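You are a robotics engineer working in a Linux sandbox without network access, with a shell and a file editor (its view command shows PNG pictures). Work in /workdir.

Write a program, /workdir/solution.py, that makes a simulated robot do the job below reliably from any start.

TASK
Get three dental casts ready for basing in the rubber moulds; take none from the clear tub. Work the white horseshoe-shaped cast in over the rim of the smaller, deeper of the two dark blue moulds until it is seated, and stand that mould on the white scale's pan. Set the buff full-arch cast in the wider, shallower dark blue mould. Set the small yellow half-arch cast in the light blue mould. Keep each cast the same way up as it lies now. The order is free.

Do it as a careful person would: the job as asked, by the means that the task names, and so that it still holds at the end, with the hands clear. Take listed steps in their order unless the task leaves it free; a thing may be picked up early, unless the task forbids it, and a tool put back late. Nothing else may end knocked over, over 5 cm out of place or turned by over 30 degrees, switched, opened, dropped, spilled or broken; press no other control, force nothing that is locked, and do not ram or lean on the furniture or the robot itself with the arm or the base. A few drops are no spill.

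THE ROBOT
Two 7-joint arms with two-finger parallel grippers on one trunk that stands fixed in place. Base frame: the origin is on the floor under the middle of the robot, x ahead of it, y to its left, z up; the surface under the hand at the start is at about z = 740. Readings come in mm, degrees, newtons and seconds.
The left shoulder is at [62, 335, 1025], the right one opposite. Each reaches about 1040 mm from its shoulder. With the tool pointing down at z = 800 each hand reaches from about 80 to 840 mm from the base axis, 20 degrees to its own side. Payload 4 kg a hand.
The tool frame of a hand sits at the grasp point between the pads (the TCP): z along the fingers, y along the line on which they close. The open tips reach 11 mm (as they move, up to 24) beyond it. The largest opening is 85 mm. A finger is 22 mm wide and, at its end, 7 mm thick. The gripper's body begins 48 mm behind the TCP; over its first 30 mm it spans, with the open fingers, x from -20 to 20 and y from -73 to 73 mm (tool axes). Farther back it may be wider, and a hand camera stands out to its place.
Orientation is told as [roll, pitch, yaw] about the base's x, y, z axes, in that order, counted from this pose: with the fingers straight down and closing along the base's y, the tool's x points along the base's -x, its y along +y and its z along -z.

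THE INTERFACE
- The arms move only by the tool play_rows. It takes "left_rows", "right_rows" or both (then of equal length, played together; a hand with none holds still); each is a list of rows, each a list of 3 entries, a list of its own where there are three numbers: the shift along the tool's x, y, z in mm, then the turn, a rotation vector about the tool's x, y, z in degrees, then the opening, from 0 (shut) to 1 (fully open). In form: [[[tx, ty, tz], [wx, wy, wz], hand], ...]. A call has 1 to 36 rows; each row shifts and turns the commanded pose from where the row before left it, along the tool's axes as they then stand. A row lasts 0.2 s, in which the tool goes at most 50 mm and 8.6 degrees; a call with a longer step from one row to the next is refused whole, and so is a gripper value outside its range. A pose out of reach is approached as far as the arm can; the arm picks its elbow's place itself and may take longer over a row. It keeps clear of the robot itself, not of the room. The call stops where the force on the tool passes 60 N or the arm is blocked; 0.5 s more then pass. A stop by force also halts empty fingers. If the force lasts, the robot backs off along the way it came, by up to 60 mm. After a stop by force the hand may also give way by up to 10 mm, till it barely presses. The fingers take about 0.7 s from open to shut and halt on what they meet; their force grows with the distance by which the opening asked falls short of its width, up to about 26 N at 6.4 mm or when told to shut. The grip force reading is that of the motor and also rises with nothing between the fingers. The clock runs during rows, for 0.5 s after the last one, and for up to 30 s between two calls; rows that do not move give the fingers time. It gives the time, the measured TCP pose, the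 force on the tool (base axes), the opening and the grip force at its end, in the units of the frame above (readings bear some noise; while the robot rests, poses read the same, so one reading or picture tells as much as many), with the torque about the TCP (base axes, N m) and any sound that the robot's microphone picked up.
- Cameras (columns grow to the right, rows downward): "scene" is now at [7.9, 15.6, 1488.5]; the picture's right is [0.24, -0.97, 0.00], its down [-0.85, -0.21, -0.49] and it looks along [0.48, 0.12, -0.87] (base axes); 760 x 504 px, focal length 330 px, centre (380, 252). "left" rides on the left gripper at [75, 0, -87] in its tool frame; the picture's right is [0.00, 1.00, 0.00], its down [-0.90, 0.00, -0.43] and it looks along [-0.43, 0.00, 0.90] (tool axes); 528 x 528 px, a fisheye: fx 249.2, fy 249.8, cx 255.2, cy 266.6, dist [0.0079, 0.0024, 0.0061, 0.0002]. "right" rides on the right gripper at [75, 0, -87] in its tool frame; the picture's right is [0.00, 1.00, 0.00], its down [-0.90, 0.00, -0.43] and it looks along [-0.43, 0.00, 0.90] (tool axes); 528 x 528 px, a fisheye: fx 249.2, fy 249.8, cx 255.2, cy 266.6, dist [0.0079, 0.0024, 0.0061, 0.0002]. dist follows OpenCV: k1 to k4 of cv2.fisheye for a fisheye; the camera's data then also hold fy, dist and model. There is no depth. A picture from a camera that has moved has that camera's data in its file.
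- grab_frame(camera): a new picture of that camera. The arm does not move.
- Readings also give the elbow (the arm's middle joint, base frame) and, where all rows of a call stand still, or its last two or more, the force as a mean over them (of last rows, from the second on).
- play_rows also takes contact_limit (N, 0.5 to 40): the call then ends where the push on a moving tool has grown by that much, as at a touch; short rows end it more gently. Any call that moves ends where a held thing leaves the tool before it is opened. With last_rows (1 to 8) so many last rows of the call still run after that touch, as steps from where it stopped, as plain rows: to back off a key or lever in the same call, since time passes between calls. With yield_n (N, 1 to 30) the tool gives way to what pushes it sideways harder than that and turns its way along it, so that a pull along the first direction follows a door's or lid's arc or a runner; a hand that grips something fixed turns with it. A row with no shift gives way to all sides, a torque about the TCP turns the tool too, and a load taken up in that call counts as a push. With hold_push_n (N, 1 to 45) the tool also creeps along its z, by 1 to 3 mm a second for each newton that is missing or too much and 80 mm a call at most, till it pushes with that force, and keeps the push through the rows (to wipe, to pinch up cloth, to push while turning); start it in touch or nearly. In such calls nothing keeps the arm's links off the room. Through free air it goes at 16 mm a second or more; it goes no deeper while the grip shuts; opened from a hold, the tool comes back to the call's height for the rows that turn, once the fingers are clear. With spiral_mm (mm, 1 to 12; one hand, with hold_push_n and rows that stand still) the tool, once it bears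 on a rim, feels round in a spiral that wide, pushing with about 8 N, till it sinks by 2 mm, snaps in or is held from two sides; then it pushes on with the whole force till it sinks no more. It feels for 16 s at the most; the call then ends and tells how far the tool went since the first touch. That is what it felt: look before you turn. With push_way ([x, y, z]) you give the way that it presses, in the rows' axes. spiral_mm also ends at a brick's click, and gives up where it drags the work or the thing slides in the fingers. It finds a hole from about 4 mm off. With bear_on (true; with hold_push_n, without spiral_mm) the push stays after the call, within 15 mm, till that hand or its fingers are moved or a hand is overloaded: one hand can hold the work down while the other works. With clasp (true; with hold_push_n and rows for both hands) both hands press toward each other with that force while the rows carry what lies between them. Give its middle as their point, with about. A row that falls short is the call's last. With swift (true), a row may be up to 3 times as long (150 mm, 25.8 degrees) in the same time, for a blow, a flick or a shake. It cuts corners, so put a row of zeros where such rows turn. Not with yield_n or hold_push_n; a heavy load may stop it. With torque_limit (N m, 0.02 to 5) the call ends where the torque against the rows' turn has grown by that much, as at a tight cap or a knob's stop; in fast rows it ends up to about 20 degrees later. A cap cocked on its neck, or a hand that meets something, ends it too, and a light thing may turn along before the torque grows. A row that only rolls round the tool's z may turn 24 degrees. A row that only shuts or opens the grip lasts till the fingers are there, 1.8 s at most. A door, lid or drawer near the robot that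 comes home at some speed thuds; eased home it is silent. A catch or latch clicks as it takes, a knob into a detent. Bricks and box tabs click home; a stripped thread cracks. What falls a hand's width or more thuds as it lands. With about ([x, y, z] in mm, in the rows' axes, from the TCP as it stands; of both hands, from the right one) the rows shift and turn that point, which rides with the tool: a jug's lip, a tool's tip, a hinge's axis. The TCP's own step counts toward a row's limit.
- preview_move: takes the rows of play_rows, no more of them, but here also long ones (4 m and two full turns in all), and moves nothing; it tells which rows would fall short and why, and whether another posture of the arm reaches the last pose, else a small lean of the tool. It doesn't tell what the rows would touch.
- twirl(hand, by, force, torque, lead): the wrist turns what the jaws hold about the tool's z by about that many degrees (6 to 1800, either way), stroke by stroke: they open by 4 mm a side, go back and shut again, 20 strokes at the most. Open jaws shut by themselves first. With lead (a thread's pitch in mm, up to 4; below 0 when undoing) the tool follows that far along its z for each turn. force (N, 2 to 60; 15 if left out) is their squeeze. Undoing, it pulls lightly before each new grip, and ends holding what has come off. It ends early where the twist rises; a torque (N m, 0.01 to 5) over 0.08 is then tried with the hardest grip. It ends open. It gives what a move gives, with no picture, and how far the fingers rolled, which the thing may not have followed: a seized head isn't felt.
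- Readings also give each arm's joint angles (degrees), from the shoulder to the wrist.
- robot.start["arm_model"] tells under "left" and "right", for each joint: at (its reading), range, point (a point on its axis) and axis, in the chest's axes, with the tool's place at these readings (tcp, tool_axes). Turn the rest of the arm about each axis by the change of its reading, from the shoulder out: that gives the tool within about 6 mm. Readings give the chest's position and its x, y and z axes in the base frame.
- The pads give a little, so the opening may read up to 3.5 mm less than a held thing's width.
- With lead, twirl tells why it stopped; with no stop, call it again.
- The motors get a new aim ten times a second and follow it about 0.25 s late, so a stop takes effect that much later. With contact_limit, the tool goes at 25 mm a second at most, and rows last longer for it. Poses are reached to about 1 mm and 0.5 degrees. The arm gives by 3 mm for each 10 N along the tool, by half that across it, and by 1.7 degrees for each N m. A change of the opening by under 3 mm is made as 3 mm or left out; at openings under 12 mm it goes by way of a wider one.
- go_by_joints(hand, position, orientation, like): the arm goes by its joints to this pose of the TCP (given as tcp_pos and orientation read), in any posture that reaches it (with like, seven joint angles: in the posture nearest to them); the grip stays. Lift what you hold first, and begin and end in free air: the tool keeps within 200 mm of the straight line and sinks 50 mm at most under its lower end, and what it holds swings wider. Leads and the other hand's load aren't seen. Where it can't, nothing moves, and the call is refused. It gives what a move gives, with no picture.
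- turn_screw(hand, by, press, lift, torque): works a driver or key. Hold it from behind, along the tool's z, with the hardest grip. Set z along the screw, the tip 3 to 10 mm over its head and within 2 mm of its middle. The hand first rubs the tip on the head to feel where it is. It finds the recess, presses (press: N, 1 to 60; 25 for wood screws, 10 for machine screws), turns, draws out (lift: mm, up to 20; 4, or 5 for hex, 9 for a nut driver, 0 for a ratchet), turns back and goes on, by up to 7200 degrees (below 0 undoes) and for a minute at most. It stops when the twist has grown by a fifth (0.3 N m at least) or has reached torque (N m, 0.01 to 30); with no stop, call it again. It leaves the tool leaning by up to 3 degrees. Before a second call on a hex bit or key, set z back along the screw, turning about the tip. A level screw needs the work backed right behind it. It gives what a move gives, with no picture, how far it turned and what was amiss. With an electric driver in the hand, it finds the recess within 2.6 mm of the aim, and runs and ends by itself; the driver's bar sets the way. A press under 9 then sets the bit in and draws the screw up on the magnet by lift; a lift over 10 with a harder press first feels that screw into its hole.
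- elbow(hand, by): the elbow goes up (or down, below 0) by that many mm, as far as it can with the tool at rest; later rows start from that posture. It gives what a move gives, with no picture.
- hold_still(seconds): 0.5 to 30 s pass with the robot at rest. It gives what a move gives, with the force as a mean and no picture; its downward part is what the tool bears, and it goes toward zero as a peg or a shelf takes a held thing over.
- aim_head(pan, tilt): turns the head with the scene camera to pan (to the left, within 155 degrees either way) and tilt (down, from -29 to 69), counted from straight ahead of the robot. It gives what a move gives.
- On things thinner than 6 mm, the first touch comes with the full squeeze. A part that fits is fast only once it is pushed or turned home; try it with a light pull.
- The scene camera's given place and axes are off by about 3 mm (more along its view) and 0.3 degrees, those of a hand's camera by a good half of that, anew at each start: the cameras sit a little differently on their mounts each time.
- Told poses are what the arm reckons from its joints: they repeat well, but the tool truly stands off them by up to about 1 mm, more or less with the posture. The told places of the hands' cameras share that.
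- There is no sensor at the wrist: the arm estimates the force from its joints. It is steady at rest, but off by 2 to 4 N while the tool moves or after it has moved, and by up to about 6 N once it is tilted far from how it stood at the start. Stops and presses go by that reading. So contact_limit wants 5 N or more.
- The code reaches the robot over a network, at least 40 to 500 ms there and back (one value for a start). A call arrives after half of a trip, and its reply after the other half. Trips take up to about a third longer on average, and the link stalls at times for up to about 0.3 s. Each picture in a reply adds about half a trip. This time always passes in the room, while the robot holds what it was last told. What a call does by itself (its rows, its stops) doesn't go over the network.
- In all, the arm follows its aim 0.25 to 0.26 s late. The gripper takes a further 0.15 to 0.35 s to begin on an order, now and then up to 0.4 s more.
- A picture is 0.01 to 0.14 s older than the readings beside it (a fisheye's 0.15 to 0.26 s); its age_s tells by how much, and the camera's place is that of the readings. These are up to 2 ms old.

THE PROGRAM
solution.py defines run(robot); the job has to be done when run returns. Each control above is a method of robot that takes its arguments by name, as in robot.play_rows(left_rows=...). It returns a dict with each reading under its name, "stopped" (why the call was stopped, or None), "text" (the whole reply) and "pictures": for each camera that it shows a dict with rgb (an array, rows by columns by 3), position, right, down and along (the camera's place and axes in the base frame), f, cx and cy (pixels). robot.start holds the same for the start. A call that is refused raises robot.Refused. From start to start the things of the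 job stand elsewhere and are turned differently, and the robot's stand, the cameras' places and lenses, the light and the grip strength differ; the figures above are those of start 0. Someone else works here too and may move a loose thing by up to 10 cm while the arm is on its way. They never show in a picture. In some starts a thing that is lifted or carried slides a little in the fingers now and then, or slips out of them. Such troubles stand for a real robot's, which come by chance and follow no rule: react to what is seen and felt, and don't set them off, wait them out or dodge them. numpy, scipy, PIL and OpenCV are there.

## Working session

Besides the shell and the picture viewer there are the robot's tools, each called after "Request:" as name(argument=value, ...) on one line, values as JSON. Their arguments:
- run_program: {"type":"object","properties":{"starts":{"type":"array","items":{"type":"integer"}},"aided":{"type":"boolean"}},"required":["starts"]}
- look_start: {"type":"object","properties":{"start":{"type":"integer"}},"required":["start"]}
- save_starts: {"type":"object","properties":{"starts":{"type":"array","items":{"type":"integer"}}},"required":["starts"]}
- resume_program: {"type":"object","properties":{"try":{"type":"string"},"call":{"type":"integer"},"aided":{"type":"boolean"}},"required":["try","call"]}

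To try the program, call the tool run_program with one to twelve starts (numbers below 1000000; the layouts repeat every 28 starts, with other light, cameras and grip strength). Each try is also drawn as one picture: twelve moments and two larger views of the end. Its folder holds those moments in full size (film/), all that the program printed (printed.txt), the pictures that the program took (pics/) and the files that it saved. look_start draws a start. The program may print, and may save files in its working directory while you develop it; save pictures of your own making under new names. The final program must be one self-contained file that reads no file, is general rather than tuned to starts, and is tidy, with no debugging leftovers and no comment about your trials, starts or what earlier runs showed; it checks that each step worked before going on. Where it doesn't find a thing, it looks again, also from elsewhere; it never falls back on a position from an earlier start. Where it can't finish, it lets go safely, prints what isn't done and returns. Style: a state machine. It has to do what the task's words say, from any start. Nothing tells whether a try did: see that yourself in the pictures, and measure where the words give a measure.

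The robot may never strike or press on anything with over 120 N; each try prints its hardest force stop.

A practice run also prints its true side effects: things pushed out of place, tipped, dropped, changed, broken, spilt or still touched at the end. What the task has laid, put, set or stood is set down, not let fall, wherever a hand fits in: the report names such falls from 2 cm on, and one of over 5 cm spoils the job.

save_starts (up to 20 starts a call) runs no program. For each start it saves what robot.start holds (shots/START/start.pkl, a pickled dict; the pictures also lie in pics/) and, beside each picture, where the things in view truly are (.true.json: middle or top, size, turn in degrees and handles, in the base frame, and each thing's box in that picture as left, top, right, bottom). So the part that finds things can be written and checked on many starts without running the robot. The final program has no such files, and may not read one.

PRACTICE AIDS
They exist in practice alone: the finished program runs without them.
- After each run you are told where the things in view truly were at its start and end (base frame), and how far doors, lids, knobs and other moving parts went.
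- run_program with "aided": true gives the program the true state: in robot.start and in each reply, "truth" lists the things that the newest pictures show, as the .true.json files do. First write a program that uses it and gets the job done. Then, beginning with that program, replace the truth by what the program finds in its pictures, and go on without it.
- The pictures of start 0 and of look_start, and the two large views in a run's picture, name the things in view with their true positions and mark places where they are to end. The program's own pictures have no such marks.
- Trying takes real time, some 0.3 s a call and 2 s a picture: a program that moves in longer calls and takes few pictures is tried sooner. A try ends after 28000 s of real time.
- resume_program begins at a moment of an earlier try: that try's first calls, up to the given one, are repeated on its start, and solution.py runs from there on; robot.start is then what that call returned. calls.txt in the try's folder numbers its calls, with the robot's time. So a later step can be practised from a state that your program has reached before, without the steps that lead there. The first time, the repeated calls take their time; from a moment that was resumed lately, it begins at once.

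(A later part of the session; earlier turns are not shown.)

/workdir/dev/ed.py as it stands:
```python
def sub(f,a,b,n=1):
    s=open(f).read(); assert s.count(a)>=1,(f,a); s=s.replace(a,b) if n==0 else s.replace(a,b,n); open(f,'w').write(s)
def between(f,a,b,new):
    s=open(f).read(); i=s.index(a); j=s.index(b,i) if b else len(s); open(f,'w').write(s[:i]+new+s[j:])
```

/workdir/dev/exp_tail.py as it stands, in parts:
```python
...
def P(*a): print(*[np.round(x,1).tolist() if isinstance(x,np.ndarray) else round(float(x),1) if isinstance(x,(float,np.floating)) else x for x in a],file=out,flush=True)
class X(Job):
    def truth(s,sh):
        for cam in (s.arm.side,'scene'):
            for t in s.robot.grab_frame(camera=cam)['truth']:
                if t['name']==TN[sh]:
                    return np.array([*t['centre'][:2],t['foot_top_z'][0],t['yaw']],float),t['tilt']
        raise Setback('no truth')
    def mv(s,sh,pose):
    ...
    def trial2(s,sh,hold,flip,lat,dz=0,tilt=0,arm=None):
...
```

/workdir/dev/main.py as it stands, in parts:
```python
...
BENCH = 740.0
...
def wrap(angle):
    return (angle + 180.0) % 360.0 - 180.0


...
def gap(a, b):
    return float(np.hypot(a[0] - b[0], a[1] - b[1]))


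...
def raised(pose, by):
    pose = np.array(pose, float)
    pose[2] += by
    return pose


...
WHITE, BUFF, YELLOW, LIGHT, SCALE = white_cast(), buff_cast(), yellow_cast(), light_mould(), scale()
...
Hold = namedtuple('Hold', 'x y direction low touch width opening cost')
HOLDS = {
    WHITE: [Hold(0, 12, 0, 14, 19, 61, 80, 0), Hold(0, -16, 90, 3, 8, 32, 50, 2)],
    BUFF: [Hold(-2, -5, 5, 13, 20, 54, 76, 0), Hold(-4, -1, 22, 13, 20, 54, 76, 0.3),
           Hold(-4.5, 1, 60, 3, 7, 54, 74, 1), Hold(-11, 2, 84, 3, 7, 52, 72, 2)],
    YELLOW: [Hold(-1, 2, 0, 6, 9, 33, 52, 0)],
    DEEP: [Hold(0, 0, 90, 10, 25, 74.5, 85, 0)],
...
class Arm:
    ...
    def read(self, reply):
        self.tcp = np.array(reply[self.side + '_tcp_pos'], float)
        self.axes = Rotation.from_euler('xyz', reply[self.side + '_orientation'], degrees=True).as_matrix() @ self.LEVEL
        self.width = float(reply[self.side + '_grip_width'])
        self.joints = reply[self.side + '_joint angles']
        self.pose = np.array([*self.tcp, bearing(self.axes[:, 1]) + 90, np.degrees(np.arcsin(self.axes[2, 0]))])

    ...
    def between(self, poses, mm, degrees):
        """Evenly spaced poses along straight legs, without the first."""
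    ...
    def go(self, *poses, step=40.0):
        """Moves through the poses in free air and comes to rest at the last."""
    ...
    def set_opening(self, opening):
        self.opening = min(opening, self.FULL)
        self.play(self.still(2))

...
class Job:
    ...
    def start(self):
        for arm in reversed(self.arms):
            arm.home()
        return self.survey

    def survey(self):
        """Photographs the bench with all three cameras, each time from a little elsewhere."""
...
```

```bash
cd /workdir && cat > dev/exp4.py <<'E'
def run(robot):
    s=X(robot); s.start(); s.survey(); L,R=s.arms
    H=lambda x,y,d,lo,to,w:Hold(x,y,d,lo,to,w,min(w+21,85),0)
    HOLDS[BUFF]=[H(-2,-5,22,2.5,5,56)]; HOLDS[YELLOW]=[H(-1,2,0,2.5,5,33)]
    def series(sh,holds,spot,cases,tilt=0):
      for hold in holds:
        res=[]
        for flip in (0,180):
            yaw=wrap(45-(hold.direction+90+flip)) if tilt else wrap(-hold.direction)
            for lat,dz in cases:
                try:
                    if gap(s.room.poses[sh],spot)>30 or abs(wrap(s.room.poses[sh][3]-yaw))>(25 if tilt else 50): s.mv(sh,np.array([*spot,BENCH,yaw]))
                    r=s.trial2(sh,hold,flip,lat,dz,tilt,R if tilt else L)
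                    v=eval(r[r.index('['):r.index(']')+1]) if '[' in r else None
                    res.append(r if v is None else 'LOST' if 'LOST' in r else 'ok' if max(map(abs,v))<=2 else r)
                except Setback as e:
                    res.append('setback'); s.grip=None; s.arm.set_opening(85); s.arm.go(raised(s.arm.pose,40)); s.room.poses[sh]=s.truth(sh)[0]
        P(sh.name[:4],list(hold[:4]),tilt,' | '.join(res))
    C=[(-3,0),(0,1),(3,0)]
    B=[H(0,-11,5,2.5,5,59),H(-2,-5,22,2.5,5,56),H(-3,-2,42,2.5,5,56),H(8.5,-3.5,130,12.5,18,63.5),H(4,-9,150,11.5,18,65),H(2,-16,-14,14,19,60)]
    series(BUFF,B,(600,250),C)
    series(BUFF,B,(600,250),[(-2,0),(2,0.7)],28)
    s.mv(BUFF,np.array([720,230,BENCH,s.room.poses[BUFF][3]]))
    series(YELLOW,[H(-1,2,0,2.5,5,33),H(-1,6,4,2.5,5,34)],(560,250),C)
    series(YELLOW,[H(-1,2,0,2.5,5,33)],(560,250),[(-2,0),(2,0.7)],25)
    s.mv(YELLOW,np.array([420,280,BENCH,s.room.poses[YELLOW][3]]))
    series(WHITE,[H(0,12,0,14,19,61),H(0,-16,90,2.5,6,31)],(570,250),C)
    series(WHITE,[H(0,12,0,14,19,61),H(0,-16,90,2.5,6,31)],(570,250),[(-2,0),(2,0.7)],25)
E
cat dev/main.py dev/exp_tail.py dev/exp4.py > solution.py; python3 -m py_compile solution.py
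```

```text
(no output)
```

Request:
run_program(starts=[13], aided=true)

```text
start 13: the program crashed; ended at 2165 s after 1178 calls; force stops 0; side effects: work cast tipped; picture: runs/016_start13/film.png
truly, at the start (base frame, mm): white lower cast middle [452.0, 88.0, 752.0], turned 156.0 degrees; medium base former middle [576.0, 98.0, 754.0], turned 154.0 degrees; kitchen scale pan top [558.0, -200.0, 758.0], turned -90.0 degrees; buff upper cast middle [841.0, 88.0, 754.0], turned -97.0 degrees; large base former middle [801.0, -11.0, 750.0], turned 9.0 degrees; numbered yellow part cast middle [363.0, 323.0, 751.0], turned 29.0 degrees; small base former middle [626.0, -39.0, 756.0], turned -95.0 degrees; kitchen scale middle [540.0, -200.0, 749.0], turned -90.0 degrees; kitchen scale tare button middle [454.0, -255.0, 759.0], slid to -0.0 (shut 0.0, open 2.0); hollow printed model middle [406.0, 393.0, 754.0], turned -90.0 degrees; yellow cast scrap middle [595.0, 424.0, 778.0], turned -130.0 degrees; yellow cast scrap middle [578.0, 445.0, 774.0], turned -121.0 degrees; white cast scrap middle [542.0, 456.0, 767.0], turned -66.0 degrees; blue impression tray middle [601.0, 471.0, 782.0], turned 139.0 degrees; yellow upper cast middle [585.0, 433.0, 757.0], turned 33.0 degrees; buff cast scrap middle [574.0, 467.0, 765.0], turned -144.0 degrees
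truly, at the end (base frame, mm): white lower cast middle [452.0, 88.0, 752.0], turned 156.0 degrees; medium base former middle [576.0, 98.0, 754.0], turned 154.0 degrees; kitchen scale pan top [558.0, -200.0, 758.0], turned -90.0 degrees; buff upper cast middle [721.0, 230.0, 754.0], turned -172.0 degrees; large base former middle [801.0, -11.0, 750.0], turned 9.0 degrees; numbered yellow part cast middle [461.0, 262.0, 746.0], turned 125.0 degrees; small base former middle [626.0, -39.0, 756.0], turned -95.0 degrees; hollow printed model middle [406.0, 393.0, 754.0], turned -90.0 degrees; white cast scrap middle [542.0, 456.0, 767.0], turned -66.0 degrees; yellow cast scrap middle [595.0, 424.0, 778.0], turned -130.0 degrees; printed arch model middle [438.0, 512.0, 751.0], turned -90.0 degrees; yellow cast scrap middle [578.0, 445.0, 774.0], turned -121.0 degrees; yellow upper cast middle [585.0, 433.0, 757.0], turned 33.0 degrees; buff cast scrap middle [574.0, 467.0, 765.0], turned -144.0 degrees; blue impression tray middle [601.0, 471.0, 782.0], turned 139.0 degrees; green putty bite block middle [567.0, 482.0, 754.0], turned -147.0 degrees
truly, parts that move: kitchen scale tare button slides from 0 (shut) to 2 (open) mm: -0 at the start, -0 to -0 on the way, -0 at the end; collet ring turns from 0 (shut) to 60 (open) degrees: 0 at the start, 0 to 0 on the way, 0 at the end
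Traceback (most recent call last):
  File "solution.py", line 1333, in run
    s.mv(YELLOW,np.array([420,280,BENCH,s.room.poses[YELLOW][3]]))
    ~~~~^^^^^^^^^^^^^^^^^^^^^^^^^^^^^^^^^^^^^^^^^^^^^^^^^^^^^^^^^^
  File "solution.py", line 1270, in mv
    h=g.hand_for(m.seat); s.travel(raised(h,HOVER)); a.go(raised(h,1),step=12); s.let_go(m.seat); s.room.poses[sh]=s.truth(sh)[0]
                          ~~~~~~~~^^^^^^^^^^^^^^^^^
  File "solution.py", line 976, in travel
    self.arm.go(*route(self.arm, goal, self.room.terrain(*held), self.grip), step=30 if held else 42)
    ~~~~~~~~~~~^^^^^^^^^^^^^^^^^^^^^^^^^^^^^^^^^^^^^^^^^^^^^^^^^^^^^^^^^^^^^^^^^^^^^^^^^^^^^^^^^^^^^^
  File "solution.py", line 771, in go
    raise Setback(f'the {self.side} arm was stopped: {stopped}')
<run_path>.Setback: the right arm was stopped: stopped in row 8 (right hand): the held thing left the tool; the commanded pose is now the measured one
```

```bash
cd /workdir && cat runs/016_start13/log.txt
```

```text
buff [0, -11, 5, 2.5] 0 ok | ok | ok | 60>58 [0, 1, -3, -4] t2 | LOST | ok
buff [-2, -5, 22, 2.5] 0 LOST | 56>55 [-1, 0, -3, -2] t2 | ok | ok | ok | 56>54 [2, 1, -7, -4] t5
buff [-3, -2, 42, 2.5] 0 ok | ok | LOST | ok | 56>55 [0, 0, -4, 0] t4 | ok
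buff [8.5, -3.5, 130, 12.5] 0 ok | ok | LOST | LOST | ok | ok
buff [4, -9, 150, 11.5] 0 ok | ok | ok | ok | ok | ok
buff [2, -16, -14, 14] 0 setback | setback | ok | LOST | ok | ok
buff [0, -11, 5, 2.5] 28 LOST | ok | 56>56 [-1, 0, -1, -5] t0 | LOST
buff [-2, -5, 22, 2.5] 28 56>55 [2, 0, -7, 2] t5 | ok | ok | 55>55 [1, 1, -3, -2] t2
buff [-3, -2, 42, 2.5] 28 ok | ok | ok | ok
buff [8.5, -3.5, 130, 12.5] 28 63>61 [1, -1, -6, 2] t3 | ok | ok | LOST
buff [4, -9, 150, 11.5] 28 ok | LOST | setback | ok
buff [2, -16, -14, 14] 28 LOST | ok | ok | LOST
yell [-1, 2, 0, 2.5] 0 33>33 [0, 0, -1, -4] t1 | LOST | LOST | setback | 32>32 [-1, -1, -8, 3] t157 | 32>32 [-1, -1, -9, 4] t157
yell [-1, 6, 4, 2.5] 0 32>32 [2, 2, -9, 6] t157 | 32>32 [3, 2, -7, 9] t158 | LOST | setback | 22>22 [3, 3, -2, -15] t78 | 22>21 [2, 1, 1, 15] t89
yell [-1, 2, 0, 2.5] 25 22>22 [0, 1, -3, -74] t89 | LOST | 32>32 [-3, -1, -11, 0] t157 | 32>32 [-1, -1, -9, 2] t156
```

```bash
cd /workdir && python3 - <<'E'
exec(open('dev/ed.py').read())
between('dev/exp4.py',"    series(BUFF,B,(600,250),C)",None,'''    S=(625,268)
    B+=[H(-4.5,1,60,2.5,5,54),H(-4,-1,22,13,20,52)]
    def safe(sh,xy):
        try: s.mv(sh,np.array([*xy,BENCH,s.room.poses[sh][3]]))
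        except Setback as e:
            P('setback'); s.grip=None; s.arm.set_opening(85); s.arm.go(raised(s.arm.pose,40)); s.room.poses[sh]=s.truth(sh)[0]
    series(BUFF,B,S,[(-3,0),(3,0.7)])
    series(BUFF,B[:6],S,[(0,0.5)],28)
    safe(BUFF,(760,250))
    series(YELLOW,[H(-1,2,0,2.5,5,33)],S,C)
    series(YELLOW,[H(-1,2,0,2.5,5,33)],S,[(-2,0),(2,0.7)],28)
    safe(YELLOW,(420,290))
    series(WHITE,[H(0,12,0,14,19,61),H(0,-16,90,2.5,6,31)],S,C)
    series(WHITE,[H(0,12,0,14,19,61),H(0,-16,90,2.5,6,31)],S,[(-2,0),(2,0.7)],28)
''')
E
cat dev/main.py dev/exp_tail.py dev/exp4.py > solution.py; python3 -m py_compile solution.py
```

```text
(no output)
```

Request:
run_program(starts=[17], aided=true)

```text
start 17: the program ran to its end; ended at 2349 s after 1145 calls; force stops 0; side effects: work cast tipped; picture: runs/017_start17/film.png
truly, at the start (base frame, mm): white lower cast middle [490.0, 195.0, 752.0], turned 147.0 degrees; medium base former middle [637.0, 135.0, 754.0], turned 174.0 degrees; kitchen scale pan top [608.0, -200.0, 758.0], turned -90.0 degrees; buff upper cast middle [760.0, 290.0, 754.0], turned -55.0 degrees; large base former middle [796.0, -65.0, 750.0], turned -112.0 degrees; numbered yellow part cast middle [461.0, 333.0, 751.0], turned -111.0 degrees; small base former middle [602.0, -33.0, 756.0], turned 29.0 degrees; hollow printed model middle [456.0, 393.0, 754.0], turned -90.0 degrees; kitchen scale tare button middle [504.0, -255.0, 759.0], slid to -0.0 (shut 0.0, open 2.0); white cast scrap middle [592.0, 456.0, 767.0], turned -66.0 degrees; yellow cast scrap middle [645.0, 424.0, 778.0], turned -130.0 degrees; yellow cast scrap middle [628.0, 445.0, 774.0], turned -121.0 degrees; kitchen scale middle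 [590.0, -200.0, 749.0], turned -90.0 degrees; blue impression tray middle [651.0, 471.0, 782.0], turned 139.0 degrees; printed arch model middle [488.0, 512.0, 751.0], turned -90.0 degrees; yellow cast scrap middle [641.0, 494.0, 784.0], turned -157.0 degrees
truly, at the end (base frame, mm): white lower cast middle [624.0, 274.0, 752.0], turned 53.0 degrees; medium base former middle [637.0, 135.0, 754.0], turned 174.0 degrees; kitchen scale pan top [608.0, -200.0, 758.0], turned -90.0 degrees; buff upper cast middle [760.0, 250.0, 754.0], turned 147.0 degrees; large base former middle [796.0, -65.0, 750.0], turned -112.0 degrees; numbered yellow part cast middle [421.0, 288.0, 746.0], turned 146.0 degrees; small base former middle [602.0, -33.0, 756.0], turned 29.0 degrees; yellow cast scrap middle [645.0, 424.0, 778.0], turned -130.0 degrees; yellow upper cast middle [635.0, 433.0, 757.0], turned 33.0 degrees; yellow cast scrap middle [628.0, 445.0, 774.0], turned -121.0 degrees; white cast scrap middle [592.0, 456.0, 767.0], turned -66.0 degrees; blue impression tray middle [651.0, 471.0, 782.0], turned 139.0 degrees; clear tub middle [654.0, 465.0, 774.0], turned -148.0 degrees; buff cast scrap middle [624.0, 467.0, 765.0], turned -144.0 degrees; yellow cast scrap middle [702.0, 454.0, 754.0], turned -147.0 degrees; yellow cast scrap middle [683.0, 465.0, 757.0], turned -144.0 degrees
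truly, parts that move: kitchen scale tare button slides from 0 (shut) to 2 (open) mm: -0 at the start, -0 to -0 on the way, -0 at the end; collet ring turns from 0 (shut) to 60 (open) degrees: 0 at the start, 0 to 0 on the way, 0 at the end
```

```bash
cd /workdir && cat runs/017_start17/log.txt
```

```text
buff [0, -11, 5, 2.5] 0 LOST | LOST | ok | ok
buff [-2, -5, 22, 2.5] 0 ok | ok | ok | 56>55 [1, 1, -3, -1] t2
buff [-3, -2, 42, 2.5] 0 ok | LOST | setback | ok
buff [8.5, -3.5, 130, 12.5] 0 ok | ok | ok | ok
buff [4, -9, 150, 11.5] 0 ok | LOST | ok | ok
buff [2, -16, -14, 14] 0 ok | ok | ok | ok
buff [-4.5, 1, 60, 2.5] 0 LOST | LOST | ok | ok
buff [-4, -1, 22, 13] 0 ok | LOST | ok | LOST
buff [0, -11, 5, 2.5] 28 ok | 56>56 [-2, 1, -2, -5] t1
buff [-2, -5, 22, 2.5] 28 setback | LOST
buff [-3, -2, 42, 2.5] 28 ok | ok
buff [8.5, -3.5, 130, 12.5] 28 LOST | ok
buff [4, -9, 150, 11.5] 28 setback | ok
buff [2, -16, -14, 14] 28 ok | ok
yell [-1, 2, 0, 2.5] 0 ok | ok | ok | LOST | ok | ok
yell [-1, 2, 0, 2.5] 28 ok | ok | setback | 32>32 [-3, 0, -8, 3] t157
whit [0, 12, 0, 14] 0 setback | setback | ok | LOST | setback | ok
whit [0, -16, 90, 2.5] 0 32>31 [-2, 3, -2, -5] t1 | 30>30 [1, 4, -4, -1] t2 | 32>32 [3, 3, -1, 3] t0 | 32>32 [2, -3, -1, -3] t0 | LOST | 32>32 [-3, -4, 0, 3] t0
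whit [0, 12, 0, 14] 28 setback | ok | LOST | ok
whit [0, -16, 90, 2.5] 28 setback | setback | LOST | LOST
```

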